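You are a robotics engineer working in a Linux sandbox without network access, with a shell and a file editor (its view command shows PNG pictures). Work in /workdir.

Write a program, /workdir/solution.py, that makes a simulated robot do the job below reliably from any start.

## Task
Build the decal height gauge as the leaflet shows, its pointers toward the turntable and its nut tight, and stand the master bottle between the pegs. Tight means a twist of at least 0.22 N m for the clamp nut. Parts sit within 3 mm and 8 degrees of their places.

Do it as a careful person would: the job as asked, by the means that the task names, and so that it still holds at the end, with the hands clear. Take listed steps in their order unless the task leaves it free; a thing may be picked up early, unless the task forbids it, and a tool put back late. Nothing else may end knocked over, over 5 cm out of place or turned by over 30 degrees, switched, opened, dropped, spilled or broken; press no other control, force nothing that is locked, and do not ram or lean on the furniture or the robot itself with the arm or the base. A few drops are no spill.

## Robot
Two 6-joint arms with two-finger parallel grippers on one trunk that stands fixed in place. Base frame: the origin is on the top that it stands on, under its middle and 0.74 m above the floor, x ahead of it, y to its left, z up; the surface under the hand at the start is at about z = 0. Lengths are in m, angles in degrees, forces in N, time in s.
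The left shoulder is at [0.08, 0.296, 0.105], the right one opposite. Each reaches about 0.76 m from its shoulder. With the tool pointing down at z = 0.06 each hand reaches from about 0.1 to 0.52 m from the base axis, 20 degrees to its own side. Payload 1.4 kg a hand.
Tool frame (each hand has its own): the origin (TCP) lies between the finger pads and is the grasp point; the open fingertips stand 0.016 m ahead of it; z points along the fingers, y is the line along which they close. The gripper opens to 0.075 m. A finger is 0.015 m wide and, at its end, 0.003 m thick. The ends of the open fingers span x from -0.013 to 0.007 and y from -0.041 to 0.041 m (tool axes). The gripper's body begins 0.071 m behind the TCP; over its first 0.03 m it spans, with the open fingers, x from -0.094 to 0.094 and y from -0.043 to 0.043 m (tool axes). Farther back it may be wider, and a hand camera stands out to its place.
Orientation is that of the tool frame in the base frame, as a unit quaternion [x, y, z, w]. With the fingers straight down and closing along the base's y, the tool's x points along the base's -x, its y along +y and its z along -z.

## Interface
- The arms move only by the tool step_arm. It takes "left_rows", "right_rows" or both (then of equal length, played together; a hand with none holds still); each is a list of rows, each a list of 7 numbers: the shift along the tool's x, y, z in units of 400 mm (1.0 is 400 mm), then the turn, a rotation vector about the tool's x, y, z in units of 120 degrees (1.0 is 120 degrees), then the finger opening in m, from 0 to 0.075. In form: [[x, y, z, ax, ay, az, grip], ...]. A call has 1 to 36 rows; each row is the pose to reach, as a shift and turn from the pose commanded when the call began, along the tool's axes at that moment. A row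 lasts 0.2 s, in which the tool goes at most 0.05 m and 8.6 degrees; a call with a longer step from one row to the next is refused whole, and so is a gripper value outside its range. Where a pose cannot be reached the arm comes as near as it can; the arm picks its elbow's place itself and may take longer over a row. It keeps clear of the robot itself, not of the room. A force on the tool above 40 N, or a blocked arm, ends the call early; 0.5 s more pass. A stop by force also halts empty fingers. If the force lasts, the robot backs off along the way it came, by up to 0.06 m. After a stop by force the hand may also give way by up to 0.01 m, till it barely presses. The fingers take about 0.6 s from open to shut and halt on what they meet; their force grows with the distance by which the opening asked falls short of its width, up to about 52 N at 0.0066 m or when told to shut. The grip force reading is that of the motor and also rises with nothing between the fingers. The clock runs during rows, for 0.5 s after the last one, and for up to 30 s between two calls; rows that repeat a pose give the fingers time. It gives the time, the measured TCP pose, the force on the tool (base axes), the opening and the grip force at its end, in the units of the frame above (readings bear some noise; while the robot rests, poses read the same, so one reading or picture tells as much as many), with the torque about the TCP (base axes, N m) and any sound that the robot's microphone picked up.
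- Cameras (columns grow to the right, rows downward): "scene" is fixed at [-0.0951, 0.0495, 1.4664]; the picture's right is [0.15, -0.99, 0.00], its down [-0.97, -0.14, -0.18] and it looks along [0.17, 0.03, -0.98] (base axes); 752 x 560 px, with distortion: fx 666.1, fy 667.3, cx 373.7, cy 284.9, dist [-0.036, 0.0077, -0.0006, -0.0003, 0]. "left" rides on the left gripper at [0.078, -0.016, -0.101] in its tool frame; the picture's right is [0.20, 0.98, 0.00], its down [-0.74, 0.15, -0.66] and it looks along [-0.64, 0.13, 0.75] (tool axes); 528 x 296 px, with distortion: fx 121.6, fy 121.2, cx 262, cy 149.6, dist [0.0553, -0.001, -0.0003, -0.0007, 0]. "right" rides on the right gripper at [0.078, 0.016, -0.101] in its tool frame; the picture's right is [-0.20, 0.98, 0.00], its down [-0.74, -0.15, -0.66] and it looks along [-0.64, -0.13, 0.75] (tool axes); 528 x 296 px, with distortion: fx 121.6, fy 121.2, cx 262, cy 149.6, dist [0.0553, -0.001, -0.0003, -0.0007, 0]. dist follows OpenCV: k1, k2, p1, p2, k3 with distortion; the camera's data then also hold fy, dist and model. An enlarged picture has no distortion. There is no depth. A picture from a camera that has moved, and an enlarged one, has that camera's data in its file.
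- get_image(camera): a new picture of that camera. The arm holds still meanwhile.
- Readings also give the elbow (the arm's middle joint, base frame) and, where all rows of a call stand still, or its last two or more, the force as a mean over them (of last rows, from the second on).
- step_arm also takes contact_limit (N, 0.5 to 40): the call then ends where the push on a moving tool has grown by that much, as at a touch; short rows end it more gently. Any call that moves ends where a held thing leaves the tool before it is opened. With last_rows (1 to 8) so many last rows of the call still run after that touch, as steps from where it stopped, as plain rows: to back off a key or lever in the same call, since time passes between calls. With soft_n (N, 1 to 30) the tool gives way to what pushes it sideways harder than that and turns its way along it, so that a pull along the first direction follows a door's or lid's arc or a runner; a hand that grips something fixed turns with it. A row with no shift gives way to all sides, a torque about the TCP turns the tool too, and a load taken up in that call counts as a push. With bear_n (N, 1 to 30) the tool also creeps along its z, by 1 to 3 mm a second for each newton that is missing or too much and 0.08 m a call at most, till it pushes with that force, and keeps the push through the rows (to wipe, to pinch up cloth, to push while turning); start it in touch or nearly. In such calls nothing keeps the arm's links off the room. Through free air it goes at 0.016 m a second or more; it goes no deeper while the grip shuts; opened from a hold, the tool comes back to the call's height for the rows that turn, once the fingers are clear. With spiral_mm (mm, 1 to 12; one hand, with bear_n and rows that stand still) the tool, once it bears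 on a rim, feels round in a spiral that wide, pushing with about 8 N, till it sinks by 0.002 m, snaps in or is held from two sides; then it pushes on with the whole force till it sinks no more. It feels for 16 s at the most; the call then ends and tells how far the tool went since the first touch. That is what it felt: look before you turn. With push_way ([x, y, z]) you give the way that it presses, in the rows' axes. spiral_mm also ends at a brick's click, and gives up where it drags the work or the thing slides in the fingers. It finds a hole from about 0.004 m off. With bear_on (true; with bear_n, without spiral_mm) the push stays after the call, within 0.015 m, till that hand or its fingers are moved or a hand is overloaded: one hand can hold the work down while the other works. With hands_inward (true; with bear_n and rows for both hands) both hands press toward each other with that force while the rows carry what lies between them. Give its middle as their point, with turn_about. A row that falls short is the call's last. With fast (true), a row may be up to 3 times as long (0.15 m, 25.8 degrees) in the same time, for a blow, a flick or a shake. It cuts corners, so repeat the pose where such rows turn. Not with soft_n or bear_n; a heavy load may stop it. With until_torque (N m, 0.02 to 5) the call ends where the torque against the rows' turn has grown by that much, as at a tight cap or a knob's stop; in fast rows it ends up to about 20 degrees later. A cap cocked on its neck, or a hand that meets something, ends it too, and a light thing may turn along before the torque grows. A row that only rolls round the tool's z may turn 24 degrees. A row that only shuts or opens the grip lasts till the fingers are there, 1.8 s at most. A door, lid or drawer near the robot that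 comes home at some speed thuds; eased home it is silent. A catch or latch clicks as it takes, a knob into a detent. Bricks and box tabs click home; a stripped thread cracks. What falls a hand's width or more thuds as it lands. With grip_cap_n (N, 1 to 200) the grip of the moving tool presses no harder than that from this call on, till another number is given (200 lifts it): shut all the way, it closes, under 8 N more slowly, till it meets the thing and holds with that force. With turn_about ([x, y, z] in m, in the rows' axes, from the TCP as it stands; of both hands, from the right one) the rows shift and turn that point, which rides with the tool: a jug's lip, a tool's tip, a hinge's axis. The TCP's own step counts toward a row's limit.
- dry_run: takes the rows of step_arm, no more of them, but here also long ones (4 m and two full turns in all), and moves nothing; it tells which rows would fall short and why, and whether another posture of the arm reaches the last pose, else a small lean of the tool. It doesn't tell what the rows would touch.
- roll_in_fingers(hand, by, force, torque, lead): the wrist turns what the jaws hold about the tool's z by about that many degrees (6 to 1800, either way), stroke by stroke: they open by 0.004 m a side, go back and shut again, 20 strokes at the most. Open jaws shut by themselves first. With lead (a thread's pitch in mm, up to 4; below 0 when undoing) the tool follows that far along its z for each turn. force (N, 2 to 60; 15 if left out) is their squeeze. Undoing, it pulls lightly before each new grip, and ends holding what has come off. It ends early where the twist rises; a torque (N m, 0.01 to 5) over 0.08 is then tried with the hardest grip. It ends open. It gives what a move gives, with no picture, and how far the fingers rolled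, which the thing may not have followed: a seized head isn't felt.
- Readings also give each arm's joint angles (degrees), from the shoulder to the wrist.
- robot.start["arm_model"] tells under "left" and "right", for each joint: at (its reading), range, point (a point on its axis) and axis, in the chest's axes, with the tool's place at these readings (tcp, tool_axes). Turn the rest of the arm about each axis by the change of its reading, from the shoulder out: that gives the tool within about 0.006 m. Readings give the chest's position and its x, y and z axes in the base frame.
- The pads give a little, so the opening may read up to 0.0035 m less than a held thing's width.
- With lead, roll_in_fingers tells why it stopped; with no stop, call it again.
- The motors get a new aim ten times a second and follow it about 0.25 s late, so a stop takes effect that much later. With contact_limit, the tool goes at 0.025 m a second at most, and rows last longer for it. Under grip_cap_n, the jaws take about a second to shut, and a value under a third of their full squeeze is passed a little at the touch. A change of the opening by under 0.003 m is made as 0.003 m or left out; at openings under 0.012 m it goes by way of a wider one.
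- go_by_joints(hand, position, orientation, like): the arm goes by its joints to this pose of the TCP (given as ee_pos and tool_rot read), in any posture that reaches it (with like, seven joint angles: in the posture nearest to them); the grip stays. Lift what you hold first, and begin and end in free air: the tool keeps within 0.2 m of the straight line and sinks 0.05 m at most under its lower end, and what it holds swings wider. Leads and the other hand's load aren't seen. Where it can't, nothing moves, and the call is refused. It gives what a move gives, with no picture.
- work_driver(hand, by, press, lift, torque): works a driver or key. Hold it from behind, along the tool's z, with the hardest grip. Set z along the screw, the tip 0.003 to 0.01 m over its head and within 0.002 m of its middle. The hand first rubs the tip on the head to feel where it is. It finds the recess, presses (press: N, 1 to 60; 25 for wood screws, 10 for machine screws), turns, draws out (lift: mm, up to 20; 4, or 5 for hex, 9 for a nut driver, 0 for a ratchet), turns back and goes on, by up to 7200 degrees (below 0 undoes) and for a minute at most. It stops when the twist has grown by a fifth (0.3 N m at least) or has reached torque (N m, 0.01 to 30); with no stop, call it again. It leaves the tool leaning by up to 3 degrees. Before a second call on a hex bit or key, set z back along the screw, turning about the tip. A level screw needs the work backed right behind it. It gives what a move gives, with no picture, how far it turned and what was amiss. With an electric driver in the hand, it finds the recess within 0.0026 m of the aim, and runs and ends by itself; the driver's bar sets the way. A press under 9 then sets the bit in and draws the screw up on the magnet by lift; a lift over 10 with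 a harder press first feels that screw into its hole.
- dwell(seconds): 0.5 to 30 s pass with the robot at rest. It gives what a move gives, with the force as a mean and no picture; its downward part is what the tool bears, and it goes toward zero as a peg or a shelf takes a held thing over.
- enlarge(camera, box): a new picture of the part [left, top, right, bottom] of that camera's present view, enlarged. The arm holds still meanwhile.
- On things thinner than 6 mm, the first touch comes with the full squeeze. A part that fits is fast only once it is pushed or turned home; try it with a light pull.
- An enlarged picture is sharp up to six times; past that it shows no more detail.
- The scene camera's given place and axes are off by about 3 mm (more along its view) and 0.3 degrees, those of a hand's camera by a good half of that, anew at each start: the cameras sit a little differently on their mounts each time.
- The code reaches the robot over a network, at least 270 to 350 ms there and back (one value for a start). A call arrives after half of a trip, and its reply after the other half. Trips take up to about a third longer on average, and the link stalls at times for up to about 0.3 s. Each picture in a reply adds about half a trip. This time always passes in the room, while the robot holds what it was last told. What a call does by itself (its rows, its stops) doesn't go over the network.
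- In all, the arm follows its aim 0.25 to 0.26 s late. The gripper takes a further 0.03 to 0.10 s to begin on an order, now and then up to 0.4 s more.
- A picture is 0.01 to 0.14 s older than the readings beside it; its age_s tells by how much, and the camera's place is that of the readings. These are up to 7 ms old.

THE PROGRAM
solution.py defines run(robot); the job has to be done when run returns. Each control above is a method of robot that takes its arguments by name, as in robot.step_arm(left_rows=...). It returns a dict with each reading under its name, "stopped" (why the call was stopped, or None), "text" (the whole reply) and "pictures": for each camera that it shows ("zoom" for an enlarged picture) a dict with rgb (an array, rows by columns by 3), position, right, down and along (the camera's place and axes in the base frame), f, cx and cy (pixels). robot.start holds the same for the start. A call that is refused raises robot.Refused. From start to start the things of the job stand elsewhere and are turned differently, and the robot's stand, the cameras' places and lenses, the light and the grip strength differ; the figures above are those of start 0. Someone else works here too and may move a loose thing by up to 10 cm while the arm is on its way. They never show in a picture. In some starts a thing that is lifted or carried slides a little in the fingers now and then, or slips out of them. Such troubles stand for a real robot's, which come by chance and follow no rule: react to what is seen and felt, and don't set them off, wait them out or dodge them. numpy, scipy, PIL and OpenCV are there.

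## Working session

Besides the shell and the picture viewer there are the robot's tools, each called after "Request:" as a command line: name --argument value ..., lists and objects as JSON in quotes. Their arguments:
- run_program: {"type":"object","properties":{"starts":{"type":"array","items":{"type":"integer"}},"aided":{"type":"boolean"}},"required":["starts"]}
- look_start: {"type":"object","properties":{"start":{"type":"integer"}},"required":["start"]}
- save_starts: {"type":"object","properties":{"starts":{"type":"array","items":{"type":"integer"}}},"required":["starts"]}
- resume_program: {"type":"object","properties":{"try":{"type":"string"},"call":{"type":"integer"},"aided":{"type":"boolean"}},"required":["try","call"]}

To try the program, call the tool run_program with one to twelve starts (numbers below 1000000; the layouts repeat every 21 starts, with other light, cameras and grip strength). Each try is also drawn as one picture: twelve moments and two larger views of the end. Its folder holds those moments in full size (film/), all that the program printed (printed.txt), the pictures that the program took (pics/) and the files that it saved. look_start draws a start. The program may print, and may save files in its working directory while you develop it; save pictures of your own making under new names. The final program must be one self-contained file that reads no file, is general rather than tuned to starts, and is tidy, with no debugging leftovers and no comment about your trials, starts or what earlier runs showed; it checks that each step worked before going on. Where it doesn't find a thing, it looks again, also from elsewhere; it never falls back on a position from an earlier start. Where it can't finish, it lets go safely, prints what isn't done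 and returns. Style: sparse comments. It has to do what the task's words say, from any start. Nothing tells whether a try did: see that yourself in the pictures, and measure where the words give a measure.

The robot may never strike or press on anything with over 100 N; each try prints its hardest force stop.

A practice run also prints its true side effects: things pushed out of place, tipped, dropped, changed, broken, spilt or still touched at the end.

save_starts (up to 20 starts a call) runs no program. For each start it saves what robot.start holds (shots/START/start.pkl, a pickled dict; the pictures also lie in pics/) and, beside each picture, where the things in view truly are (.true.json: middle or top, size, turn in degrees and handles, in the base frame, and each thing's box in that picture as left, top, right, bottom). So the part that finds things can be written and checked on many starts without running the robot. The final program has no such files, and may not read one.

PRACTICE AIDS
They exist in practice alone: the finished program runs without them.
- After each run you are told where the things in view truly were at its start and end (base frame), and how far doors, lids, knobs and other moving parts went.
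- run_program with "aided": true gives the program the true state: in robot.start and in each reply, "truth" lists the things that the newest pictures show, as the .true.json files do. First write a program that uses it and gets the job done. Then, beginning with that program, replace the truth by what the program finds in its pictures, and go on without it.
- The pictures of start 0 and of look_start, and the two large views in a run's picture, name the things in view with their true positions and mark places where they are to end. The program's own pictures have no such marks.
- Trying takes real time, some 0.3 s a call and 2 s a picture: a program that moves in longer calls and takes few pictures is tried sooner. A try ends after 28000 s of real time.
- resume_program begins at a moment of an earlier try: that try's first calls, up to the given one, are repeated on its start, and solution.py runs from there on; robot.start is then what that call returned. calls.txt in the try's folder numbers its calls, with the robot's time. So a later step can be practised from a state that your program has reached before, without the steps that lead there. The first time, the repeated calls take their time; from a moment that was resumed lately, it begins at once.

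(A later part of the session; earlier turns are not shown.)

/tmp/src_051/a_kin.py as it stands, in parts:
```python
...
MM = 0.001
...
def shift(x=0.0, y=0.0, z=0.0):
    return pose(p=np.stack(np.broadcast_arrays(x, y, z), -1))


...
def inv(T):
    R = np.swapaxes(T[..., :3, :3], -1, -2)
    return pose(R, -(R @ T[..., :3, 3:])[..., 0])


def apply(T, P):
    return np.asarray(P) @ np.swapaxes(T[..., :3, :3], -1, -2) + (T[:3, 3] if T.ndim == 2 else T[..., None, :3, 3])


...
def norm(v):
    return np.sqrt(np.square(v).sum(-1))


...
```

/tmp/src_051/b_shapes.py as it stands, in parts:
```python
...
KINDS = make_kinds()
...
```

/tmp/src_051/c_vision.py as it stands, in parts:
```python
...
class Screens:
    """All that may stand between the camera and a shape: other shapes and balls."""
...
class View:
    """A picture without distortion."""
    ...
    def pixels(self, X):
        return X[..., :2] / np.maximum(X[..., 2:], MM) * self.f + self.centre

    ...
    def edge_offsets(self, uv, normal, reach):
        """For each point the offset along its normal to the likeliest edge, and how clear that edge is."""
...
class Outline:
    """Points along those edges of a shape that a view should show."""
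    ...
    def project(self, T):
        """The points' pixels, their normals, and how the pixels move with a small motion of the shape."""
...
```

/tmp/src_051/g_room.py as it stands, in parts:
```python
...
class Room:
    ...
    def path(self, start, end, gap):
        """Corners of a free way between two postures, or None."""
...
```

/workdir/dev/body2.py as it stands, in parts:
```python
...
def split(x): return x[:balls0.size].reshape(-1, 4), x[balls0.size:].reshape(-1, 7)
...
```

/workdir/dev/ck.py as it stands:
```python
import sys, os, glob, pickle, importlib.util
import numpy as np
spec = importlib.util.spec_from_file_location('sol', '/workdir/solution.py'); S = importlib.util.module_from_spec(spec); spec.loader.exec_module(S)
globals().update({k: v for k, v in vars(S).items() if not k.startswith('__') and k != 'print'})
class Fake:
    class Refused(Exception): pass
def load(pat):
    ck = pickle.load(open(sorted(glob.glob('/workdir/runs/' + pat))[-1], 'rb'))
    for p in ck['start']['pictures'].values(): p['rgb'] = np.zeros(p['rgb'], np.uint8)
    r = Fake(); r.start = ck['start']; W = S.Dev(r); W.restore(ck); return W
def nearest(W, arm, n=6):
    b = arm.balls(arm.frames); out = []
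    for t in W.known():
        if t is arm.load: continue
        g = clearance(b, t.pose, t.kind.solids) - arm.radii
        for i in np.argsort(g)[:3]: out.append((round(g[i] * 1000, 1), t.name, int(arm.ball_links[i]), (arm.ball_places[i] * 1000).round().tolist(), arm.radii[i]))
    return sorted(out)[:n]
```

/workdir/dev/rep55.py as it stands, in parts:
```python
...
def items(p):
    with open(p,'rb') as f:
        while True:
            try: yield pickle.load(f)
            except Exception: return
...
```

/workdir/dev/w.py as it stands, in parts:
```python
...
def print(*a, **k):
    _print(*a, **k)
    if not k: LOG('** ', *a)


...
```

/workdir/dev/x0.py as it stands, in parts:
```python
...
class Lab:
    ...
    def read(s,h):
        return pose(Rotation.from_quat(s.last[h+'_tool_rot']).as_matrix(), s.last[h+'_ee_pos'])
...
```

View /workdir/runs/052_start2057/film.png

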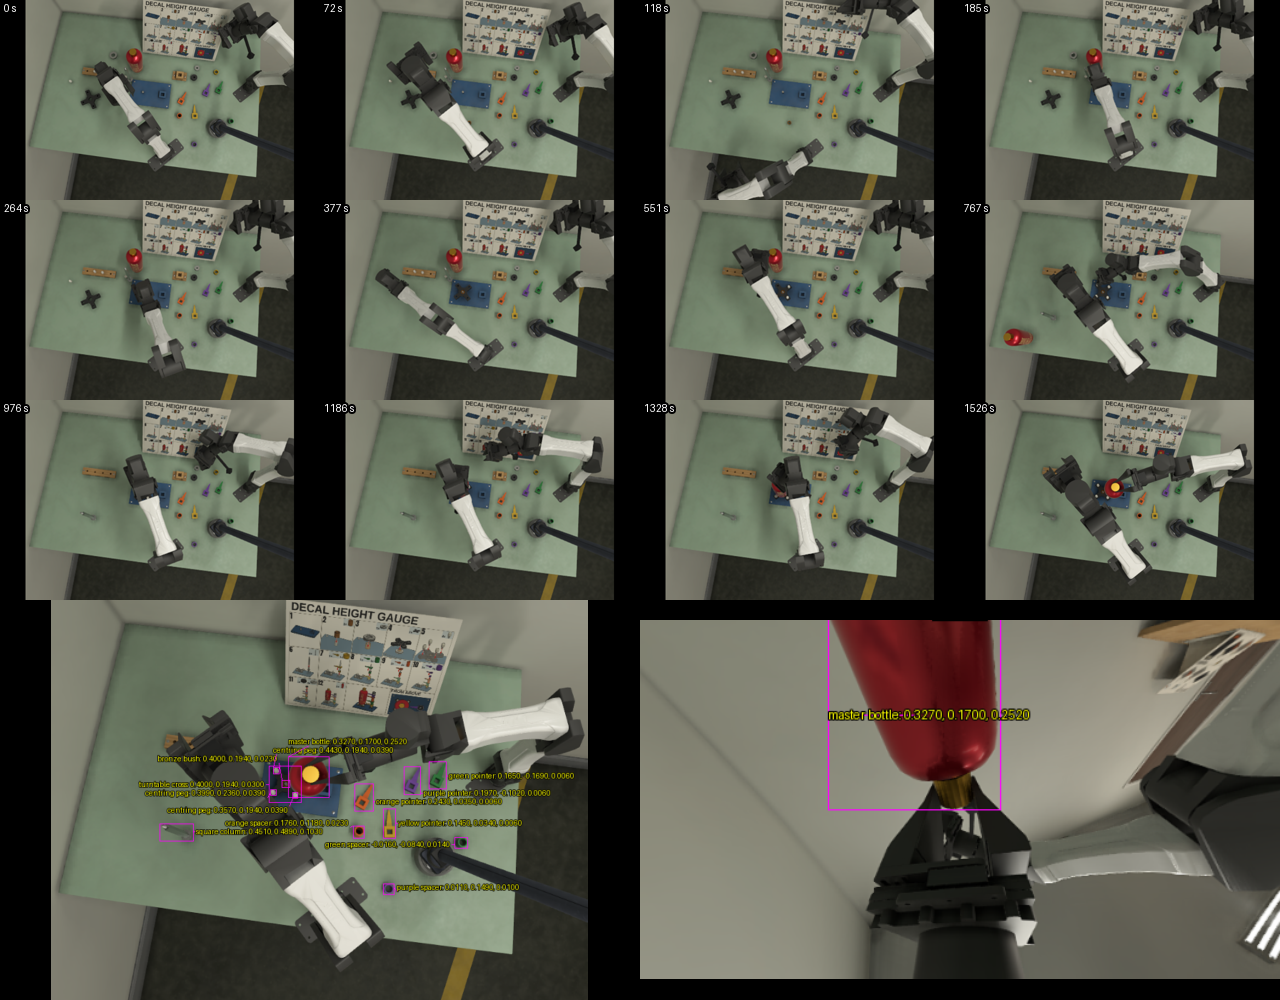

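```bash
cd /workdir; for r in 2067 2072; do echo "#### $r"; sed -n '/== bottle/,$p' runs/052_start$r/log.txt | cut -c1-200 | grep -v "see scene" | grep -E "VB|sink|see|pick|BOTTLE|!!|\*\*" | sed -n '5,48p'; done
```

```text
#### 2067
 237  489.9     see left z1.6 plate 0.84/0.2; cross 0.75/0.1 e=[-4.1  3.5  0. ]y0.3t0; bottle 0.87/0.9  0.6s
 238  489.9     see left z2.1 plate 0.84/0.2; cross 0.82/0.1 e=[-4.1  3.5  0. ]y0.3t0; bottle 0.84/0.7  0.6s
 240  496.8     see right z2.3 plate 0.64/0.8; bottle 0.87/0.6  0.5s
 242  496.8     see right z4.7 plate 0.62/0.3; bottle 0.76/0.5  0.1s
 242  496.8   VB [True, True, True] off [-1.8  1.2 18.7] mid [-0.9  0.7] tilt [ 0.5 -0.3] -> off [-3.7 -7.6 28.7] mid [-1.  -3.7] tilt [1.5 2.2]
 243  496.8     see left z1.3 plate 0.86/0.3; bottle 0.87/0.9  0.5s
 244  496.8     see left z2.1 plate 0.84/0.3; cross 0.67/0.0 e=[-4.3  3.4 -0. ]y0.3t0; bottle 0.84/0.8  0.6s
 246  505.7     see right z2.3 plate 0.63/0.8; bottle 0.87/0.6  0.5s
 248  505.7     see right z4.7 plate 0.63/0.3; bottle 0.76/0.5  0.1s
 248  505.7   VB [True, True, True] off [ 0.3  0.6 19.8] mid [0.3 0.3] tilt [ 0.  -0.1] -> off [-1.  -7.7 29. ] mid [ 0.5 -3.8] tilt [0.9 2.2]
 249  505.7     see left z1.3 plate 0.87/0.2; bottle 0.89/0.8  0.5s
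 250  505.7     see left z2.0 plate 0.87/0.2; bottle 0.86/0.8  0.6s
 251  513.9   sink to 10.0: from [-0.   0.9 19.7] [ 0.1  0.1 -1.1] got [-1.4 -1.2  8.7] [ 0.   0.1 -0.1] True F [-0.9, 1.4, -6.1]
 252  517.3   sink to -1.0: from [-1.4 -1.2  8.7] [ 0.   0.1 -0.1] got [-1.4 -1.   1.6] [-0.  -0.3  0. ] True F [-0.5, -0.6, -3.0]
 253  517.3     see left z1.3 plate 0.88/0.3; bottle 0.87/0.9  0.4s
 254  517.3     see right z2.3 plate 0.62/0.8; bottle 0.87/0.8  0.5s
 256  517.3     see right z4.6 plate 0.64/0.3; bottle 0.79/0.5  0.2s
 256  517.3   VB [True, True, True] off [-2.1 -0.4  1.1] mid [-2.1 -0.2] tilt [0.  0.1] -> off [-1.7 -5.6  3.3] mid [-1.4 -2.7] tilt [0.2 1.6]
 258  528.1   sink to -1.0: from [-0.4 -2.1  5.6] [-0.3 -0.  -0.1] got [-0.2 -1.8  3.7] [-0.2 -0.6 -0.1] True F [-0.9, -0.1, -3.8]
 259  528.1     see left z1.3 plate 0.86/0.3; bottle 0.88/0.9  0.5s
 260  528.1     see right z2.3 plate 0.65/0.8; bottle 0.85/0.8  0.4s
 262  528.1     see right z4.7 plate 0.61/0.3; bottle 0.80/0.5  0.2s
 262  528.1   VB [True, True, True] off [-1.4  3.4  1. ] mid [-1.9  1.3] tilt [-0.3 -1.1] -> off [-0.9 -2.4  3.8] mid [-1.4 -1.4] tilt [-0.3  0.6]
 264  539.0   sink to -1.0: from [-0.9 -2.2  4.5] [-0.4  0.1 -0.1] got [-0.7 -1.6  3.4] [-0.2 -0.6 -0.1] True F [-0.6, -0.2, -2.3]
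 265  539.0     see left z1.3 plate 0.84/0.3; bottle 0.89/0.9  0.4s
 266  539.0     see right z2.3 plate 0.63/0.7; bottle 0.85/0.8  0.6s
 268  539.0     see right z4.6 plate 0.58/0.3; bottle 0.75/0.5  0.1s
 268  539.0   VB [True, True, True] off [-1.5  3.7  0.9] mid [-2.1  1.5] tilt [-0.3 -1.2] -> off [-1.  -2.2  3.9] mid [-1.7 -1.4] tilt [-0.4  0.5]
 274  568.2   sink to -1.0: from [ 1.2 -1.9  5.3] [-0.3 -0.1 -0. ] got [ 3.6 -2.7  4.4] [-0.2 -1.  -0.2] True F [-0.3, 0.5, -2.7]
 275  568.2     see left z1.3 plate 0.87/0.2; bottle 0.90/0.8  0.4s
 276  568.2     see right z2.3 plate 0.64/0.7; bottle 0.87/0.8  0.5s
 278  568.2     see right z4.7 plate 0.63/0.3; bottle 0.75/0.5  0.1s
 278  568.2   VB [True, True, True] off [1.7 1.8 1.4] mid [ 0.5 -0.1] tilt [-0.7 -1.1] -> off [ 1.  -4.3  4. ] mid [-0.  -3.4] tilt [-0.6  0.5]
 284  597.7   sink to -1.0: from [ 0.3 -1.5  5.8] [-0.2 -0.  -0.1] got [ 4.  -3.1  4.4] [-0.4 -1.2 -0. ] True F [0.0, 0.3, -1.4]
 286  599.6     see left z1.9 plate 0.88/0.1; bottle 0.87/0.8 fing [0.86, 0.96] 0.6s
 288  603.3     see right z2.3 plate 0.62/0.7; bottle 0.83/0.8  0.5s
 290  603.3     see right z4.7 plate 0.61/0.3; bottle 0.77/0.5  0.1s
 290  603.3   VB [True, True, True] off [2.8 1.3 0.1] mid [3.2 1.4] tilt [0.3 0.1] -> off [4.4 0.3 3.3] mid [ 2.7 -3.5] tilt [-0.9 -2.1]
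 291  603.3     see left z2.1 plate 0.83/0.1; bottle 0.85/0.8 fing [0.96, 0.92] 0.5s
 294  603.3   BOTTLE False off [ 2.9  1.  -0. ] mid [3.7 1.2] tilt [0.4 0.1] TRUE [5. 1.] ([0.301, 0.272, 0.141], 0) [0.296, 0.271, 0.03]
 294  603.3 **  the bottle is not on its seat
 297  615.5  pick bottle left grip 0 tilt 42 slant 0 cost 3.3 short 0 
 299  618.6     see left z1.7 bottle 0.81/0.6 e=[-5.5  2.2  0.1]t0 fing [0.86, 0.86] 0.3s
 300  618.6     see left z2.8 bottle 0.73/0.5 e=[-5.5  2.2  0.1]t0 fing [0.89, 0.96] 0.3s
#### 2072
 241  505.1     see left z1.5 plate 0.83/0.2; cross 0.69/0.1 e=[-1.3  1.1 -0.2]y0.1t0; bottle 0.82/0.9  0.5s
 242  505.1     see left z2.1 plate 0.80/0.2; cross 0.80/0.1 e=[-1.3  1.1 -0.2]y0.1t0; bottle 0.77/0.8  0.6s
 244  512.0     see right z1.3 plate 0.87/0.2; bottle 0.90/0.8  0.4s
 246  512.0     see right z2.0 plate 0.86/0.2; bottle 0.85/0.8  0.6s
 246  512.0   VB [True, None, True] off [-1.8  0.4 20.4] mid [-1.1  0.7] tilt [0.4 0.2] -> off [ 0.4  0.2 19.9] mid [0.4 0.6] tilt [-0.   0.2]
 247  512.0     see left z1.3 plate 0.87/0.2; bottle 0.80/0.9  0.4s
 248  512.0     see left z2.0 plate 0.84/0.2; cross 0.50/0.0 e=[-1.4  1.1 -0.2]y0.1t0; bottle 0.76/0.8  0.4s
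 250  521.1     see right z1.3 plate 0.88/0.3; bottle 0.87/0.8  0.5s
 252  521.1     see right z2.0 plate 0.87/0.2; bottle 0.84/0.8  0.5s
 252  521.1   VB [True, None, True] off [ 0.7  0.1 21.3] mid [0.5 0.2] tilt [-0.1  0.1] -> off [ 1.1 -0.6 21. ] mid [ 0.5 -0.2] tilt [-0.3  0.3]
 253  521.1     see left z1.3 plate 0.87/0.2; bottle 0.84/0.9  0.5s
 254  521.1     see left z2.0 plate 0.85/0.2; cross 0.52/0.0 e=[-1.4  1.1 -0.1]y0.1t0; bottle 0.79/0.8  0.5s
 255  529.5   sink to 10.0: from [ 0.5  0.  20.9] [ 0.  -0.4 -0.8] got [-0.8  0.3 10.1] [0.  0.1 0.1] True F [-0.5, -0.5, -4.9]
 256  533.0   sink to -1.0: from [-0.8  0.3 10.1] [0.  0.1 0.1] got [-0.6 -0.3  0.1] [ 0.   0.  -0.1] True F [0.9, 1.5, -3.1]
 257  533.0     see left z1.3 plate 0.87/0.3; bottle 0.86/0.9  0.5s
 258  533.0     see right z1.3 plate 0.88/0.2; bottle 0.87/0.9  0.5s
 260  533.0     see right z1.9 plate 0.84/0.2; bottle 0.75/0.9  0.5s
 260  533.0   VB [True, None, True] off [-0.9  0.2  0.2] mid [-0.7  0.2] tilt [0.1 0. ] -> off [-0.8  0.4  0.2] mid [-0.5  0.3] tilt [ 0.2 -0. ]
 262  538.4     see left z2.0 plate 0.88/0.2; bottle 0.84/0.8 fing [0.91, 0.97] 0.5s
 264  542.0     see right z1.3 plate 0.90/0.2; bottle 0.86/0.9  0.4s
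 266  542.0     see right z1.9 plate 0.87/0.2; bottle 0.77/0.9  0.6s
 266  542.0   VB [True, None, True] off [-1.7  0.3  0.1] mid [-1.4  0.4] tilt [0.1 0. ] -> off [-1.2  0.4  0. ] mid [-0.7  0.4] tilt [0.3 0. ]
 267  542.0     see left z2.2 plate 0.87/0.2; bottle 0.80/0.8 fing [0.91, 0.89] 0.6s
 270  542.0   BOTTLE True off [-1.3  0.4  0. ] mid [-0.9  0.3] tilt [ 0.2 -0.1] TRUE [1. 0.] ([0.296, 0.269, 0.141], 0) [0.295, 0.269, 0.03]
 273  554.2  pick bottle left grip 0 tilt 35 slant 0 cost 1.7 short 0 
 275  555.9     see left z1.7 plate 0.93/0.1; bottle 0.81/0.7 e=[-4.   1.6 -0.2]t0 fing [0.91, 0.79] 0.4s
 276  555.9     see left z2.8 bottle 0.67/0.6 e=[-3.9  1.5 -0.1]t0 fing [0.93, 0.94] 0.3s
 278  562.7     see left z3.2  fing [0.85, 0.83] 0.1s
 284  579.5     see left z1.5 plate 0.86/0.2; cross 0.71/0.1 e=[-0.6  0.1 -0.1]y-0.8t0; bottle 0.86/0.8 e=[-4.3  1.5  0. ]t0  0.6s
 285  579.5     see left z2.0 plate 0.82/0.2; cross 0.79/0.1 e=[-0.7  0.2 -0.1]y-0.7t0; bottle 0.82/0.8 e=[-4.7  1.5  0.2]t0  0.6s
 287  586.5     see right z2.6 plate 0.76/0.6; bottle 0.84/0.7  0.5s
 289  586.5     see right z5.4 plate 0.77/0.5; peg 1 0.28/0.5; bottle 0.69/0.4  0.1s
 289  586.5   VB [True, None, True] off [-2.5  0.  19.2] mid [-1.6 -0.1] tilt [ 0.5 -0.1] -> off [ 0.6 -0.6 19.5] mid [ 0.9 -0.6] tilt [ 0.2 -0. ]
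 290  586.5     see left z1.3 plate 0.83/0.2; bottle 0.84/0.9 e=[-2.6  1.1  0.7]t0  0.4s
 291  586.5     see left z2.0 plate 0.81/0.2; cross 0.56/0.0 e=[-0.8  0.2 -0.1]y-0.7t0; bottle 0.81/0.8 e=[-2.7  1.1  0.7]t0  0.5s
 292  594.7   sink to 10.0: from [-0.1  0.1 18.8] [ 0.1 -0.2 -0.1] got [ 0.1  0.6 10.1] [0.  0.1 0.1] True F [-1.3, -0.8, -5.0]
 293  598.2   sink to -1.0: from [ 0.1  0.6 10.1] [0.  0.1 0.1] got [-0.2 -0.1  0.5] [-0.3  0.2 -0.1] True F [-1.1, 0.3, -4.6]
 294  598.2     see left z1.3 plate 0.86/0.3; bottle 0.88/0.9 e=[-2.8  1.2  0.4]t0  0.4s
 295  598.2     see right z2.6 plate 0.77/0.6; bottle 0.83/0.7  0.5s
 297  598.2     see right z5.4 plate 0.79/0.4; bottle 0.80/0.4  0.1s
 297  598.2   VB [True, None, True] off [-0.  -0.1  0.5] mid [-0.4 -0.1] tilt [-0.2  0. ] -> off [ 0.7 -2.8  2.6] mid [ 0.9 -1.6] tilt [0.1 0.7]
 299  609.2   sink to -1.0: from [-1.7 -0.8  6.1] [-0.1  0.3  0.1] got [-1.2 -0.2  3.1] [-0.5  0.6 -0.1] True F [-0.3, 0.0, -4.2]
 300  609.2     see left z1.3 plate 0.85/0.3; bottle 0.85/0.8 e=[-3.1  2.1  0.5]t1  0.4s
 301  609.2     see right z2.6 plate 0.81/0.6; bottle 0.86/0.7  0.4s
```

```bash
cd /workdir; python - <<'E'
import cv2, numpy as np
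ims=[]
for r,ns in (('2057',(469,471)),('2067',(283,285)),):
    import glob
    for n in ns:
        im=cv2.imread(f'/workdir/runs/052_start{r}/ov/{n:04d}.jpg')
        if im is not None: ims.append(cv2.resize(im,(704,395)))
while len(ims)<4: ims.append(np.zeros_like(ims[0]))
cv2.imwrite('/tmp/b.png',np.vstack([np.hstack(ims[:2]),np.hstack(ims[2:4])]))
E
```

```text
[ WARN:0@0.015] global loadsave.cpp:275 findDecoder imread_('/workdir/runs/052_start2067/ov/0283.jpg'): can't open/read file: check file path/integrity
[ WARN:0@0.015] global loadsave.cpp:275 findDecoder imread_('/workdir/runs/052_start2067/ov/0285.jpg'): can't open/read file: check file path/integrity
```

View /tmp/b.png

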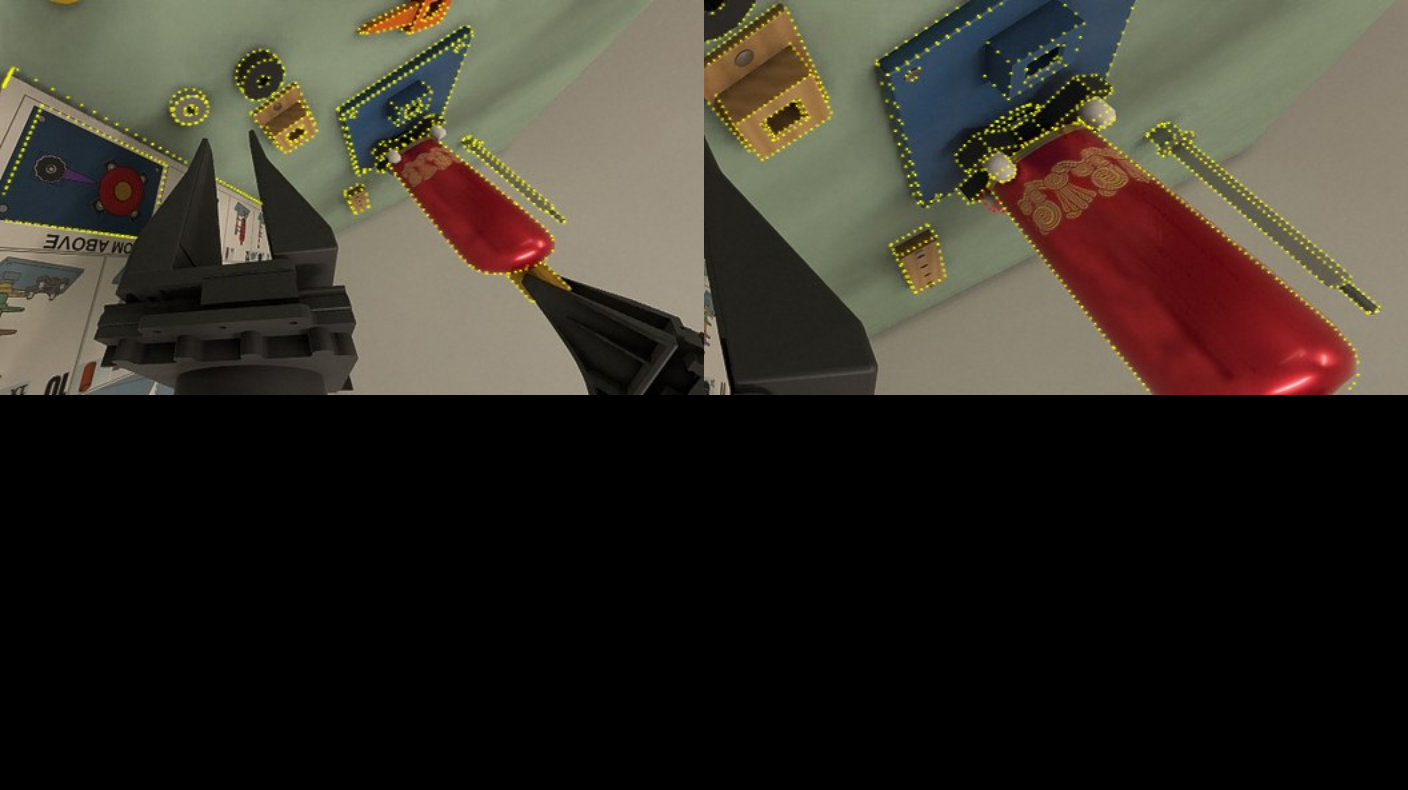

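```bash
cd /workdir; sed -n 1,250p src/c_vision.py; sed -n 1,60p src/b_shapes.py; grep -h -A12 '"master bottle"' shots/0/pics/*scene*.true.json | tr -d ' \n' | head -c 600
```

```text
from b_shapes import *
# ---
# Pictures, and fitting shapes to what they show. Here a shape's pose T is given in the camera's frame.

def sample(image, uv):
    uv = np.asarray(uv, np.float32)
    values = cv2.remap(image, uv.reshape(len(uv), -1, 2), None, cv2.INTER_LINEAR, borderMode=cv2.BORDER_REPLICATE)
    return values.reshape(uv.shape[:-1] + image.shape[2:])


def hidden(X, shape, T):
    """Which of the points lie behind the shape."""
    out = np.zeros(len(X), bool)
    middle, depth = apply(T, shape.middle), norm(X)
    along = X @ middle / depth
    near = np.flatnonzero((middle @ middle - along ** 2 < shape.radius ** 2) & (along - shape.radius < depth))
    if len(near):
        V = apply(T, shape.triangles)
        sides = np.cross(V, np.roll(V, -1, 1))
        normal = sides.sum(1)
        offset = (normal * V[:, 0]).sum(1)
        front = offset < 0
        P = X[near] * (1 - 0.6 * MM / depth[near, None])
        hit = P @ normal[front].T < offset[front]
        for k in range(3):
            hit &= P @ sides[front, k].T <= 0
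        out[near] = hit.any(1)
    return out


class Screens:
    """All that may stand between the camera and a shape: other shapes and balls."""

    def __init__(self, shapes, centres, radii):
        apart = norm(centres) > radii + 0.02  # A camera looks out of what it is mounted on.
        self.shapes, self.centres, self.radii = shapes, centres[apart], radii[apart]
        self.middles = np.array([apply(T, shape.middle) for shape, T in shapes]).reshape(-1, 3)
        self.sizes = np.array([shape.radius for shape, T in shapes])

    @staticmethod
    def crossed(X, centres, radii):
        depth = norm(X)[:, None]
        along = np.clip(X @ centres.T / depth, 0, depth)
        return np.square(centres).sum(1) - 2 * along * (X @ centres.T / depth) + along ** 2 < radii ** 2

    def hide(self, X):
        out = self.crossed(X, self.centres, self.radii).any(1)
        for k in np.flatnonzero(self.crossed(X, self.middles, self.sizes).any(0)):
            out[~out] = hidden(X[~out], *self.shapes[k])
        return out


# Hue (degrees, or None for a grey), least and most saturation, least and most shade; all against the bench top.
COLOURS = {'blue': (133, 0.2, 0.6, -1, 0.3), 'wood': (305, 0.22, 0.45, -0.6, 0.2), 'red': (358, 0.35, 2, -1.4, 0.2),
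           'bronze': (299, 0.26, 0.7, -1.2, -0.25), 'yellow': (283, 0.4, 2, -0.9, 0.4), 'orange': (322, 0.42, 2, -1.1, 0.3),
           'green': (216, 0.38, 2, -1.2, 0.1), 'purple': (63, 0.28, 2, -1.1, 0.3),
           'white': (None, 0, 0.085, -0.45, 1), 'steel': (None, 0, 0.075, -0.6, 0.6), 'black': (None, 0, 0.09, -2, -0.5),
           'mirror': (None, 0, 0.092, -0.6, 0.6)}


def within(value, low, high, soft):
    return np.clip(np.minimum(value - low, high - value) / soft + 1, 0, 1)


def likeness(logs, colour):
    """How much like the colour each pixel is, from the logarithms of its red, green and blue over the bench top's."""
    red, blue = (logs[..., k] - logs[..., 1] - 0.09 for k in (0, 2))
    hue, *limits = COLOURS[colour]
    like = within(np.hypot(red, blue), *limits[:2], 0.1 if hue else 0.03) * within(logs.mean(-1), *limits[2:], 0.15)
    if hue:
        like *= within(wrap(np.arctan2(blue, red) / DEG - hue, 360), -9, 9, 8)
    return like.astype(np.float32)


class View:
    """A picture without distortion."""

    def __init__(self, camera, rgb, f, centre):
        self.camera, self.rgb, self.f, self.centre = camera, rgb, float(f), np.array(centre, float)
        self.size = np.array(rgb.shape[1::-1])
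        self.cache = {}

    def pixels(self, X):
        return X[..., :2] / np.maximum(X[..., 2:], MM) * self.f + self.centre

    def rays(self, uv):
        return np.concatenate([(uv - self.centre) / self.f, np.ones(uv.shape[:-1] + (1,))], -1)

    def shows(self, X):
        uv = self.pixels(X)
        return ((uv > 2) & (uv < self.size - 3)).all(-1) & (X[..., 2] > 0.01)

    def part(self, X, radius, most=1000):
        """The part that shows all within the radius of a point, made smaller if over so many pixels wide."""
        uv = self.pixels(X + radius * np.vstack([np.eye(3), -np.eye(3)]))
        low = np.clip(uv.min(0) - 8, 0, self.size - 16).astype(int)
        high = np.clip(uv.max(0) + 8, low + 16, self.size).astype(int)
        part = View(self.camera, self.rgb[low[1]:high[1], low[0]:high[0]], self.f, self.centre - low)
        return part.shrunk(math.ceil((high - low).max() / most))

    def shrunk(self, k):
        if k <= 1:
            return self
        rgb = cv2.resize(self.rgb, None, fx=1 / k, fy=1 / k, interpolation=cv2.INTER_AREA)
        return View(self.camera, rgb, self.f / k, (self.centre + 0.5) / k - 0.5)

    def logs(self, blur):
        return np.log(cv2.GaussianBlur(self.rgb.astype(np.float32), (0, 0), blur) + 30)

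    def logs_at(self, X):
        if 'smooth' not in self.cache:
            self.cache['smooth'] = cv2.GaussianBlur(self.rgb, (0, 0), 1.0)
        return np.log(sample(self.cache['smooth'], self.pixels(X)).astype(np.float32) + 30)

    def likeness(self, colour):
        if colour not in self.cache:
            self.cache[colour] = likeness(self.logs(1.0) - self.camera.bench, colour)
        return self.cache[colour]

    def slopes(self, blur):
        if blur not in self.cache:
            image = self.logs(blur)
            self.cache[blur] = [cv2.Sobel(image, cv2.CV_32F, *d, scale=blur / 8) for d in ((1, 0), (0, 1))]
        return self.cache[blur]

    def edge_maps(self):
        """For each of twelve directions, how clearly an edge runs across it at each pixel."""
        if 'edges' not in self.cache:
            gx, gy = self.slopes(1.5)
            xx, xy, yy = (cv2.transform(a * b, np.ones((1, 3))) for a, b in ((gx, gx), (gx, gy), (gy, gy)))
            self.cache['edges'] = []
            for a in np.arange(12) * math.pi / 12:
                c, s = math.cos(a), math.sin(a)
                across = np.maximum(c * c * xx + 2 * c * s * xy + s * s * yy, 0)
                g = np.maximum(np.sqrt(across) - 1.5 * np.sqrt(np.maximum(xx + yy - across, 0)), 0)
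                self.cache['edges'].append(g / (g + 0.05))
        return self.cache['edges']

    def edge_offsets(self, uv, normal, reach):
        """For each point the offset along its normal to the likeliest edge, and how clear that edge is."""
        blur = 0.8 if reach < 3.5 else 1.5
        step = max(0.5, blur / 2)
        t = np.arange(-int(reach / step) - 2, int(reach / step) + 3) * step
        gx, gy = (sample(g, uv[:, None] + t[:, None] * normal[:, None]) for g in self.slopes(blur))
        nx, ny = normal.T[:, :, None, None]
        g = np.maximum(norm(gx * nx + gy * ny) - norm(gx * ny - gy * nx), 0)
        before, mid, after = g[:, :-2], g[:, 1:-1], g[:, 2:]
        clear = mid ** 2 / (mid ** 2 + 0.03 ** 2) * ((mid >= before) & (mid > after))
        best = (clear * np.exp(-0.5 * (t[1:-1] / (0.6 * reach)) ** 2)).argmax(1)
        k = np.arange(len(uv)), best
        bend = np.minimum(before[k] - 2 * mid[k] + after[k], -1e-9)
        return t[1:-1][best] + step * np.clip(0.5 * (before[k] - after[k]) / bend, -1, 1), clear[k]

    def shift_scores(self, uv, normal, weight, reach):
        """The mean edge strength under the points for every shift of them by up to so many pixels."""
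        bins = np.round(np.arctan2(normal[:, 1], normal[:, 0]) / (math.pi / 12)).astype(int) % 12
        return shifted_mean([self.edge_maps()[k] for k in bins], uv, weight, reach)


def stitch(views):
    """Joins views of one camera from one place."""
    f = max(view.f for view in views)
    corners = np.array([[-view.centre, view.size - 1 - view.centre] / np.array(view.f / f) for view in views])
    low = corners[:, 0].min(0)
    rgb = np.zeros((*(corners[:, 1].max(0) - low).astype(int)[::-1], 3), np.uint8)
    for view, (corner, _) in zip(views, corners):
        cv2.warpAffine(view.rgb, np.c_[np.eye(2) * f / view.f, corner - low], rgb.shape[1::-1], rgb, cv2.INTER_LINEAR,
                       cv2.BORDER_TRANSPARENT)
    return View(views[0].camera, rgb, f, -low)


def shifted_mean(maps, uv, weight, reach):
    total = np.zeros((2 * reach + 1, 2 * reach + 1), np.float32)
    for image, (u, v), w in zip(maps, np.round(uv).astype(int).tolist(), weight.tolist()):
        u0, v0 = max(u - reach, 0), max(v - reach, 0)
        patch = image[v0:max(v + reach + 1, 0), u0:max(u + reach + 1, 0)]
        du, dv = u0 - u + reach, v0 - v + reach
        total[dv:dv + patch.shape[0], du:du + patch.shape[1]] += w * patch
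    return total / weight.sum()


def facing(shape, T):
    """The points of a shape's skin that face the camera."""
    X = apply(T, shape.skin)
    X = X[(shape.skin_normals @ T[:3, :3].T * X).sum(1) < -0.25 * norm(X)]
    return X[~hidden(X, shape, T)]


class Outline:
    """Points along those edges of a shape that a view should show."""

    def __init__(self, view, shape, T, screens=None):
        self.view = view
        eye = inv(T)[:3, 3]
        f0, f1 = ((eye - shape.a) * shape.n0).sum(1) > 0, ((eye - shape.a) * shape.n1).sum(1) > 0
        A, B = apply(T, shape.a), apply(T, shape.b)
        rim = f0 != f1
        keep = np.flatnonzero((rim | (f0 & (shape.bend > 0.5))) & (np.maximum(A[:, 2], B[:, 2]) > 0.01))
        ends = np.cumsum(np.minimum(norm(view.pixels(A[keep]) - view.pixels(B[keep])), 1500))
        s = np.arange(1.25, ends[-1] if len(keep) else 0, 2.5)
        i = np.searchsorted(ends, s)
        e = keep[i]
        way = shape.b[e] - shape.a[e]
        P = shape.b[e] - way * ((ends[i] - s) / np.diff(ends, prepend=0)[i])[:, None]
        X = apply(T, P)
        ok = np.flatnonzero(view.shows(X))
        framed = len(ok) / max(len(X), 1)
        ok = ok[::len(ok) // 500 + 1]
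        ok = ok[~hidden(X[ok], shape, T)]
        count = len(ok)
        if screens:
            ok = ok[~screens.hide(X[ok])]
        self.share = framed * len(ok) / max(count, 1)
        self.P, self.way = P[ok], way[ok] / norm(way[ok])[:, None]
        self.weight = np.where(rim[e], 1.0, np.where(shape.bend[e] > 1.2, 0.6, 0.3))[ok]

    def project(self, T):
        """The points' pixels, their normals, and how the pixels move with a small motion of the shape."""
        X = apply(T, self.P)
        uv = self.view.pixels(X)
        G = (T[:2, :3] - (X[:, :2] / X[:, 2:])[..., None] * T[2, :3]) * (self.view.f / X[:, 2, None, None])
        t = (G @ self.way[..., None])[..., 0]
        normal = np.stack([t[:, 1], -t[:, 0]], 1) / (norm(t)[:, None] + 1e-12)
        return uv, normal, np.concatenate([G, np.cross(self.P[:, None], G)], 2)


Fit = namedtuple('Fit', 'motion information pull score share count')
FEW = 16


def rough_fit(outline, T, C):
    """The small motion that lays the outline best on the picture's edges, by trying shifts of it."""
    view = outline.view
    uv, normal, F = outline.project(T)
    mean = F.mean(0)
    warp = (normal[:, None] @ (F - mean))[:, 0]
    values, vectors = np.linalg.eig(C @ warp.T @ warp / len(warp))
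    size, way = math.sqrt(max(values.real.max(), 0)), vectors[:, values.real.argmax()].real
    way = way * size / (math.sqrt(np.square(warp @ way).mean()) + 1e-12)
    rest = C - np.outer(way, way)
    shifts = mean @ rest @ mean.T + np.eye(2)
    reach = int(min(3 * math.sqrt(shifts.diagonal().max()) + 1, 90))
    grid = np.stack(np.meshgrid(*[np.arange(-reach, reach + 1)] * 2), -1)
    unlikely = (grid @ np.linalg.inv(shifts) * grid).sum(-1)
    tries, few = [], slice(None, None, len(uv) // 150 + 1)
    count = min(int(size / 1.2), 6)
    for amount in np.arange(-count, count + 1) * 2.5 / (count + 0.5):
        uv, normal, F = outline.project(T @ twist(way * amount))
        scores = view.shift_scores(uv[few], normal[few], outline.weight[few], reach) - 0.008 * (unlikely + amount ** 2)
        tries.append((scores.max(), amount, tuple(grid.reshape(-1, 2)[scores.argmax()])))
from a_kin import *
# ---
# Shapes, in mm. A part's origin is on its axis, at its foot.

def lathe(profile, n=32):
    """Faces swept by a (radius, height) outline that runs outward, upward, then inward; n = 4 gives a square."""
    angles = (np.arange(n + 1) + 0.5) * 2 * math.pi / n
    ring = np.stack([np.cos(angles), np.sin(angles)], 1) * (math.sqrt(2) if n == 4 else 1)
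    faces = []
    for (r0, z0), (r1, z1) in zip(profile, profile[1:]):
        for u, v in zip(ring, ring[1:]):
            quad = [(*(v * r0), z0), (*(v * r1), z1), (*(u * r1), z1), (*(u * r0), z0)]
            faces.append(np.array(quad[:3] if r0 == 0 else quad[:2] + quad[3:] if r1 == 0 else quad))
    return faces


def tube(outer, inner, z0, z1, cut_out, cut_in, n=32):
    profile = [(inner + cut_in, z0), (outer - cut_out, z0), (outer, z0 + cut_out), (outer, z1 - cut_out),
               (outer - cut_out, z1), (inner + cut_in, z1), (inner, z1 - cut_in), (inner, z0 + cut_in),
               (inner + cut_in, z0)]
    return lathe([p for p, q in zip(profile, [None] + profile) if p != q], n)


def loft(rings):
    rings = [np.array(ring, float) for ring in rings]
    walls = [np.array([a[i - 1], a[i], b[i], b[i - 1]]) for a, b in zip(rings, rings[1:]) for i in range(len(a))]
    return walls + [rings[-1], rings[0][::-1]]


def prism(outline, z0, z1):
    return loft([[(x, y, z) for x, y in outline] for z in (z0, z1)])


def block(x0, x1, y0, y1, z0, z1):
    return prism([(x0, y0), (x1, y0), (x1, y1), (x0, y1)], z0, z1)


def moved(faces, T):
    return [apply(T, f) for f in faces]


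class Shape:
    """Faces that hide what lies behind them, edges that may show in a picture, and points spread over the skin."""

    def __init__(self, *bodies, marks=()):
        triangles, edges = [], []
        for k, faces in enumerate(bodies + tuple(marks)):
            shared = {}
            for f in faces:
                normal = np.cross(f, np.roll(f, -1, 0)).sum(0)
                if k < len(bodies):
                    triangles += [f[[0, i, i + 1]] for i in range(1, len(f) - 1)]
                corners = [tuple(p) for p in np.round(f, 3) + 0.0]
                for a, b in zip(corners, corners[1:] + corners[:1]):
                    shared.setdefault((min(a, b), max(a, b)), []).append(normal / norm(normal))
            edges += [[a, b, *n] for (a, b), n in shared.items() if len(n) == 2 and n[0] @ n[1] < 0.9999]
        edges = np.array(edges)
        self.triangles = V = np.array(triangles) * MM
        self.a, self.b, self.n0, self.n1 = edges[:, 0] * MM, edges[:, 1] * MM, edges[:, 2], edges[:, 3]
        self.bend = np.arccos(np.clip((self.n0 * self.n1).sum(1), -1, 1))
```

```bash
cd /workdir/dev; sed -n 250,300p ../src/c_vision.py; cat > bot.py <<'E'
import re, json, cv2
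from ck import *
def views(run):
    f=open(f'/workdir/runs/{run}/views.pkl','rb'); V=[]
    try:
        while 1: V.append(pickle.load(f))
    except EOFError: pass
    return V
data=[]
for run in sorted(os.path.basename(p) for p in glob.glob('/workdir/runs/052_*')):
    W=load(run+'/ck_*_end*'); V=views(run)
    for line in open(f'/workdir/runs/{run}/log.txt'):
        m=re.match(r'\s*(\d+).*BOTTLE.*TRUE \[\s*(\S+)\s+(\S+)\s*\]',line)
        if not m: continue
        n,off=int(m[1]),np.array([float(m[2]),float(m[3]),0])*MM
        for v in V:
            if n-9<=v['n']<=n and 'bottle' in v['poses']:
                p=f"/workdir/runs/{run}/pics/{v['k']:03d}_zoom.png"
                if not os.path.exists(p): print('no',p); continue
                rgb=cv2.imread(p)[...,::-1].copy(); j=json.load(open(p[:-3]+'json'))
                assert abs(j['f']-v['f'])<0.5,(j['f'],v['f'])
                T=shift(*(v['poses']['cross']@shift(z=0.014))[:3,3]+off)
                for a,(F,g) in zip(W.arms,v['arms']): pass
                eye=v['eye']; view=View(None,rgb,v['f'],v['centre'])
                sh=[(W.things[k].kind.shape,inv(eye)@P) for k,P in v['poses'].items() if k!='bottle']
                data.append(dict(run=run,n=v['n'],end=n,cam=v['cam'],view=view,T=inv(eye)@T,sh=sh,dist=norm(eye[:3,3]-apply(T,(0,0,.1))),own=norm(eye[:3,3]-apply(T,(0,0,.2)))<0.2,eye=eye))
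pickle.dump([{**d,'view':(d['view'].rgb,d['view'].f,d['view'].centre),'sh':None} for d in data],open('/tmp/bot.pkl','wb'))
shape=KINDS['bottle'].shape
for sel,name in ((lambda d:d['own'],'own'),(lambda d:not d['own'] and d['cam']!='scene','watch'),(lambda d:d['cam']=='scene','scene')):
    Z,R=[],[]
    for d in filter(sel,data):
        o=Outline(d['view'],shape,d['T'],Screens(d['sh'],np.zeros((0,3)),np.zeros(0)))
        if len(o.P)<10: continue
        uv,nm,F=o.project(d['T']); t,c=d['view'].edge_offsets(uv,nm,5)
        X=apply(d['T'],o.P); mid=d['view'].pixels(apply(d['T'],o.P*[0,0,0.9]+[0,0,0.01]))
        s=np.sign(((uv-mid)*nm).sum(1))
        mm=t*s*X[:,2]/d['view'].f*1000
        Z+=list(o.P[c>0.5,2]*1000); R+=list(mm[c>0.5])
    Z,R=np.array(Z),np.array(R); print(name,sum(map(sel,data)))
    edges=[-1,1,4,10,25,40,60,80,100,120,135,148,155,160,164,168,171,174,178,190,206,210]
    for a,b in zip(edges,edges[1:]):
        k=(Z>=a)&(Z<b)
        if k.sum()>20: print(f'  z {a}-{b} n {k.sum()} ', np.percentile(R[k],[25,50,75]).round(2).tolist())
E
OMP_NUM_THREADS=1 PYTHONPATH=.:$PYTHONPATH python bot.py 2>&1 | tail -80; python - <<'E'
import json,glob
for p in glob.glob('/workdir/shots/*/pics/*.true.json')[:60]:
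    d=json.load(open(p)); d=d if isinstance(d,list) else d.get('things',d)
    for t in d:
        if 'bottle' in str(t): print(t)
E
```

```text
        tries.append((scores.max(), amount, tuple(grid.reshape(-1, 2)[scores.argmax()])))
    score, amount, best = max(tries)
    return way * amount + rest @ mean.T @ np.linalg.solve(shifts - 0.9 * np.eye(2), best)


def fit(view, shape, T, C, screens):
    """Fits a shape whose pose is known up to a small motion of covariance C; None where too little of it shows."""
    outline = Outline(view, shape, T, screens)
    if len(outline.P) < FEW:
        return None
    uv, normal, F = outline.project(T)
    doubt = math.sqrt((F @ C * F).sum(2).mean())
    motion = rough_fit(outline, T, C) if doubt > 1.5 else np.zeros(6)
    slack = max(1.2, 0.35 * MM * view.f / norm(apply(T, shape.middle)))
    for k, reach in enumerate((7, 5, 3.4, 2.6, 2.2, 2.2) if doubt > 1.5 else (3.4, 2.6, 2.2)):
        if doubt > 1.5 and k in (0, 3):
            outline = Outline(view, shape, T @ twist(motion), screens)
            if len(outline.P) < FEW:
                return None
        uv, normal, F = outline.project(T @ twist(motion))
        J = (normal[:, None] @ F)[:, 0]
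        offset, clear = view.edge_offsets(uv, normal, max(reach, 1.3 * slack))
        weight = clear * outline.weight * min(1.0, 80 / len(J)) / (0.35 * reach) ** 2
        start = motion
        for scale in (0.5, 0.35, 0.25):
            miss = offset - J @ (motion - start)
            w = weight / (1 + (miss / (scale * reach)) ** 2) ** 2
            H, pull = J.T @ (J * w[:, None]), J.T @ (w * (offset + J @ start))
            motion = C @ np.linalg.solve(np.eye(6) + H @ C, pull)
    score = np.average(clear * (np.abs(miss) < slack), weights=outline.weight)
    return Fit(motion, H, pull, float(score), outline.share, len(J))


def evidence(found, C):
    """The logarithm of how likely a fit is where the motion has covariance C."""
    M = np.eye(6) + found.information @ C
    return (found.pull @ C @ np.linalg.solve(M, found.pull) - np.linalg.slogdet(M)[1]) / 2


class Patches:
    """Bits of several outlines, to find the one motion in the camera's frame that lays them all on the picture's edges."""
    REACH, CELL = 70, 60

    def __init__(self, view, outlines):
        self.view, self.information = view, np.zeros((6, 6))
        points, maps, owners = [], [], []
        for owner, (outline, T) in enumerate(outlines):
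            uv, normal, F = outline.project(T)
            J, cells = (normal[:, None] @ F)[:, 0] @ screw(inv(T)), uv // self.CELL @ [1, 1000]
            for k in (cells == cell for cell in np.unique(cells)):
                worth = min(outline.weight[k].sum() / 5, 6)
Traceback (most recent call last):
  File "/workdir/dev/bot.py", line 21, in <module>
    assert abs(j['f']-v['f'])<0.5,(j['f'],v['f'])
           ^^^^^^^^^^^^^^^^^^^^^^
AssertionError: (1505.0, 170.6)
```

```bash
cd /workdir/dev; ls ../runs/052_start2057/pics | tail -32 | grep png | tr '\n' ' '; grep -n "pics" rep55.py spill.py | head; tail -30 ../runs/052_start2060/calls.txt | cut -c1-150; python - <<'E'
import pickle
f=open('/workdir/runs/052_start2060/views.pkl','rb'); V=[]
try:
    while 1: V.append(pickle.load(f))
except EOFError: pass
print([(v['n'],v['k'],v['cam']) for v in V[-12:]])
print([t for v in V for t in v['truth'] or () if 'bottle' in t['name']][-1])
E
ls ../runs/052_start2060/pics | tail -32 | grep png | tr '\n' ' '
```

```text
681_zoom.png 682_zoom.png 683_zoom.png 691_zoom.png 693_zoom.png 694_zoom.png 695_zoom.png 696_zoom.png 697_left.png 698_right.png 699_scene.png 700_zoom.png 701_zoom.png 704_zoom.png 705_zoom.png 708_zoom.png rep55.py:16:  pics=sorted(glob.glob(d+'/pics/*_zoom.png'), key=lambda p:int(os.path.basename(p).split('_')[0])); mv=list(items(d+'/moves.pkl'))
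rep55.py:21:    e=V[n]; arm=W.arms[e['cam']=='right']; p=pic(pics[e['k']-1]); v=View(arm.camera,p['rgb'],p['f'],(p['cx'],p['cy']))
spill.py:16:    pics=sorted(glob.glob(d+'/pics/*_zoom.png'), key=lambda p:int(os.path.basename(p).split('_')[0])); mv=list(items(d+'/moves.pkl'))
spill.py:24:        name,score,tilt=names[-1]; p=pic(pics[e['k']-1]); v=View(arm.camera,p['rgb'],p['f'],(p['cx'],p['cy']))
388 771.3 s step_arm
389 771.7 s enlarge
390 772.8 s enlarge
391 773.5 s enlarge
392 774.9 s enlarge
393 775.7 s enlarge
394 780.3 s step_arm
395 780.6 s enlarge
396 781.6 s enlarge
397 782.4 s enlarge
398 783.5 s enlarge
399 784.5 s enlarge
400 788.4 s step_arm
401 791.9 s step_arm
402 792.2 s enlarge
403 793.1 s enlarge
404 794.2 s enlarge
405 794.9 s enlarge
406 797.1 s step_arm
407 797.5 s enlarge
408 800.5 s step_arm
409 800.9 s enlarge
410 801.9 s enlarge
411 802.6 s enlarge
412 803.8 s enlarge
413 804.7 s get_image
414 805.2 s get_image
415 805.7 s get_image
416 809.4 s step_arm
417 813.9 s step_arm
[(397, 237, 'right'), (398, 238, 'left'), (399, 239, 'left'), (402, 240, 'left'), (403, 241, 'right'), (404, 242, 'scene'), (405, 243, 'right'), (407, 244, 'left'), (409, 245, 'right'), (410, 246, 'scene'), (411, 247, 'right'), (412, 248, 'left')]
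{'name': 'master bottle', 'centre': [0.399, 0.195, 0.141], 'size': [0.082, 0.082, 0.207], 'yaw': 129.0, 'tilt': 0, 'foot_top_z': [0.037, 0.244]}
441_zoom.png 442_zoom.png 443_zoom.png 444_zoom.png 447_zoom.png 448_zoom.png 449_zoom.png 450_zoom.png 452_zoom.png 454_zoom.png 455_zoom.png 456_zoom.png 457_zoom.png 458_left.png 459_right.png 460_scene.png 
```

```bash
cd /workdir/dev; python - <<'E'
s=open('bot.py').read()
s=s.replace("V=views(run)\n","V=views(run); pics=sorted((p for p in glob.glob(f'/workdir/runs/{run}/pics/*.png') if not os.path.basename(p).startswith('000')), key=lambda p:int(os.path.basename(p).split('_')[0]))\n",1)
s=s.replace("""p=f"/workdir/runs/{run}/pics/{v['k']:03d}_zoom.png\"""","p=pics[v['k']-1]")
open('bot.py','w').write(s)
E
OMP_NUM_THREADS=1 PYTHONPATH=.:$PYTHONPATH python bot.py 2>&1 | tail -80
```

```text
own 48
  z 25-40 n 64  [0.57, 1.2, 1.42]
  z 40-60 n 478  [0.3, 0.91, 1.49]
  z 60-80 n 771  [-0.33, 0.5, 1.11]
  z 80-100 n 908  [-0.2, 0.38, 0.81]
  z 100-120 n 950  [-0.31, 0.33, 0.69]
  z 120-135 n 900  [-0.41, 0.18, 0.63]
  z 135-148 n 748  [-0.77, -0.14, 0.28]
  z 148-155 n 684  [-0.78, -0.19, 0.21]
  z 155-160 n 302  [-0.73, -0.18, 0.21]
  z 160-164 n 740  [-0.6, -0.13, 0.21]
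  z 164-168 n 252  [-0.57, -0.18, 0.23]
  z 168-171 n 872  [-0.54, -0.11, 0.33]
  z 171-174 n 497  [-1.37, -0.97, -0.32]
  z 174-178 n 43  [-1.66, -1.13, -0.6]
  z 178-190 n 2006  [-1.07, -0.58, -0.04]
  z 190-206 n 1002  [-0.46, 0.05, 0.39]
  z 206-210 n 2429  [-0.67, -0.23, 0.32]
watch 48
  z -1-1 n 859  [-1.2, -0.57, 0.09]
  z 1-4 n 326  [-0.8, 0.35, 1.03]
  z 4-10 n 161  [-1.43, 0.04, 0.84]
  z 10-25 n 452  [-1.45, -0.29, 0.52]
  z 25-40 n 471  [-1.28, -0.15, 0.67]
  z 40-60 n 699  [-0.89, -0.07, 0.71]
  z 60-80 n 699  [-0.61, -0.01, 0.71]
  z 80-100 n 694  [-0.64, -0.12, 0.57]
  z 100-120 n 674  [-0.7, -0.19, 0.5]
  z 120-135 n 583  [-0.94, -0.3, 0.46]
  z 135-148 n 430  [-1.17, -0.51, 0.21]
  z 148-155 n 270  [-1.24, -0.55, 0.06]
  z 155-160 n 146  [-1.33, -0.69, -0.06]
  z 160-164 n 194  [-1.3, -0.56, 0.06]
  z 164-168 n 115  [-1.28, -0.48, 0.23]
  z 168-171 n 206  [-1.35, -0.48, 0.31]
  z 171-174 n 185  [-1.72, -0.92, -0.48]
  z 174-178 n 233  [-2.11, -1.37, -0.85]
  z 178-190 n 838  [-0.9, -0.06, 0.87]
  z 190-206 n 347  [-0.97, -0.42, 0.31]
  z 206-210 n 612  [-1.21, -0.52, 0.24]
scene 24
  z 1-4 n 1025  [-0.46, 0.32, 0.79]
  z 4-10 n 41  [0.38, 0.63, 1.0]
  z 10-25 n 102  [0.28, 0.62, 1.02]
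  z 25-40 n 109  [0.56, 0.92, 1.34]
  z 40-60 n 139  [0.66, 1.08, 1.63]
  z 60-80 n 158  [0.59, 1.13, 1.44]
  z 80-100 n 146  [0.1, 0.93, 1.16]
  z 100-120 n 129  [0.49, 0.96, 1.35]
  z 120-135 n 161  [0.03, 0.79, 1.12]
  z 135-148 n 100  [-0.46, 0.16, 0.61]
  z 148-155 n 381  [-0.32, 0.14, 0.6]
  z 155-160 n 25  [-0.03, 0.5, 0.81]
  z 160-164 n 447  [-0.74, 0.14, 0.75]
  z 178-190 n 314  [-0.81, -0.0, 0.66]
  z 190-206 n 44  [-0.11, 0.55, 1.06]
  z 206-210 n 425  [-0.9, 0.28, 1.11]
```

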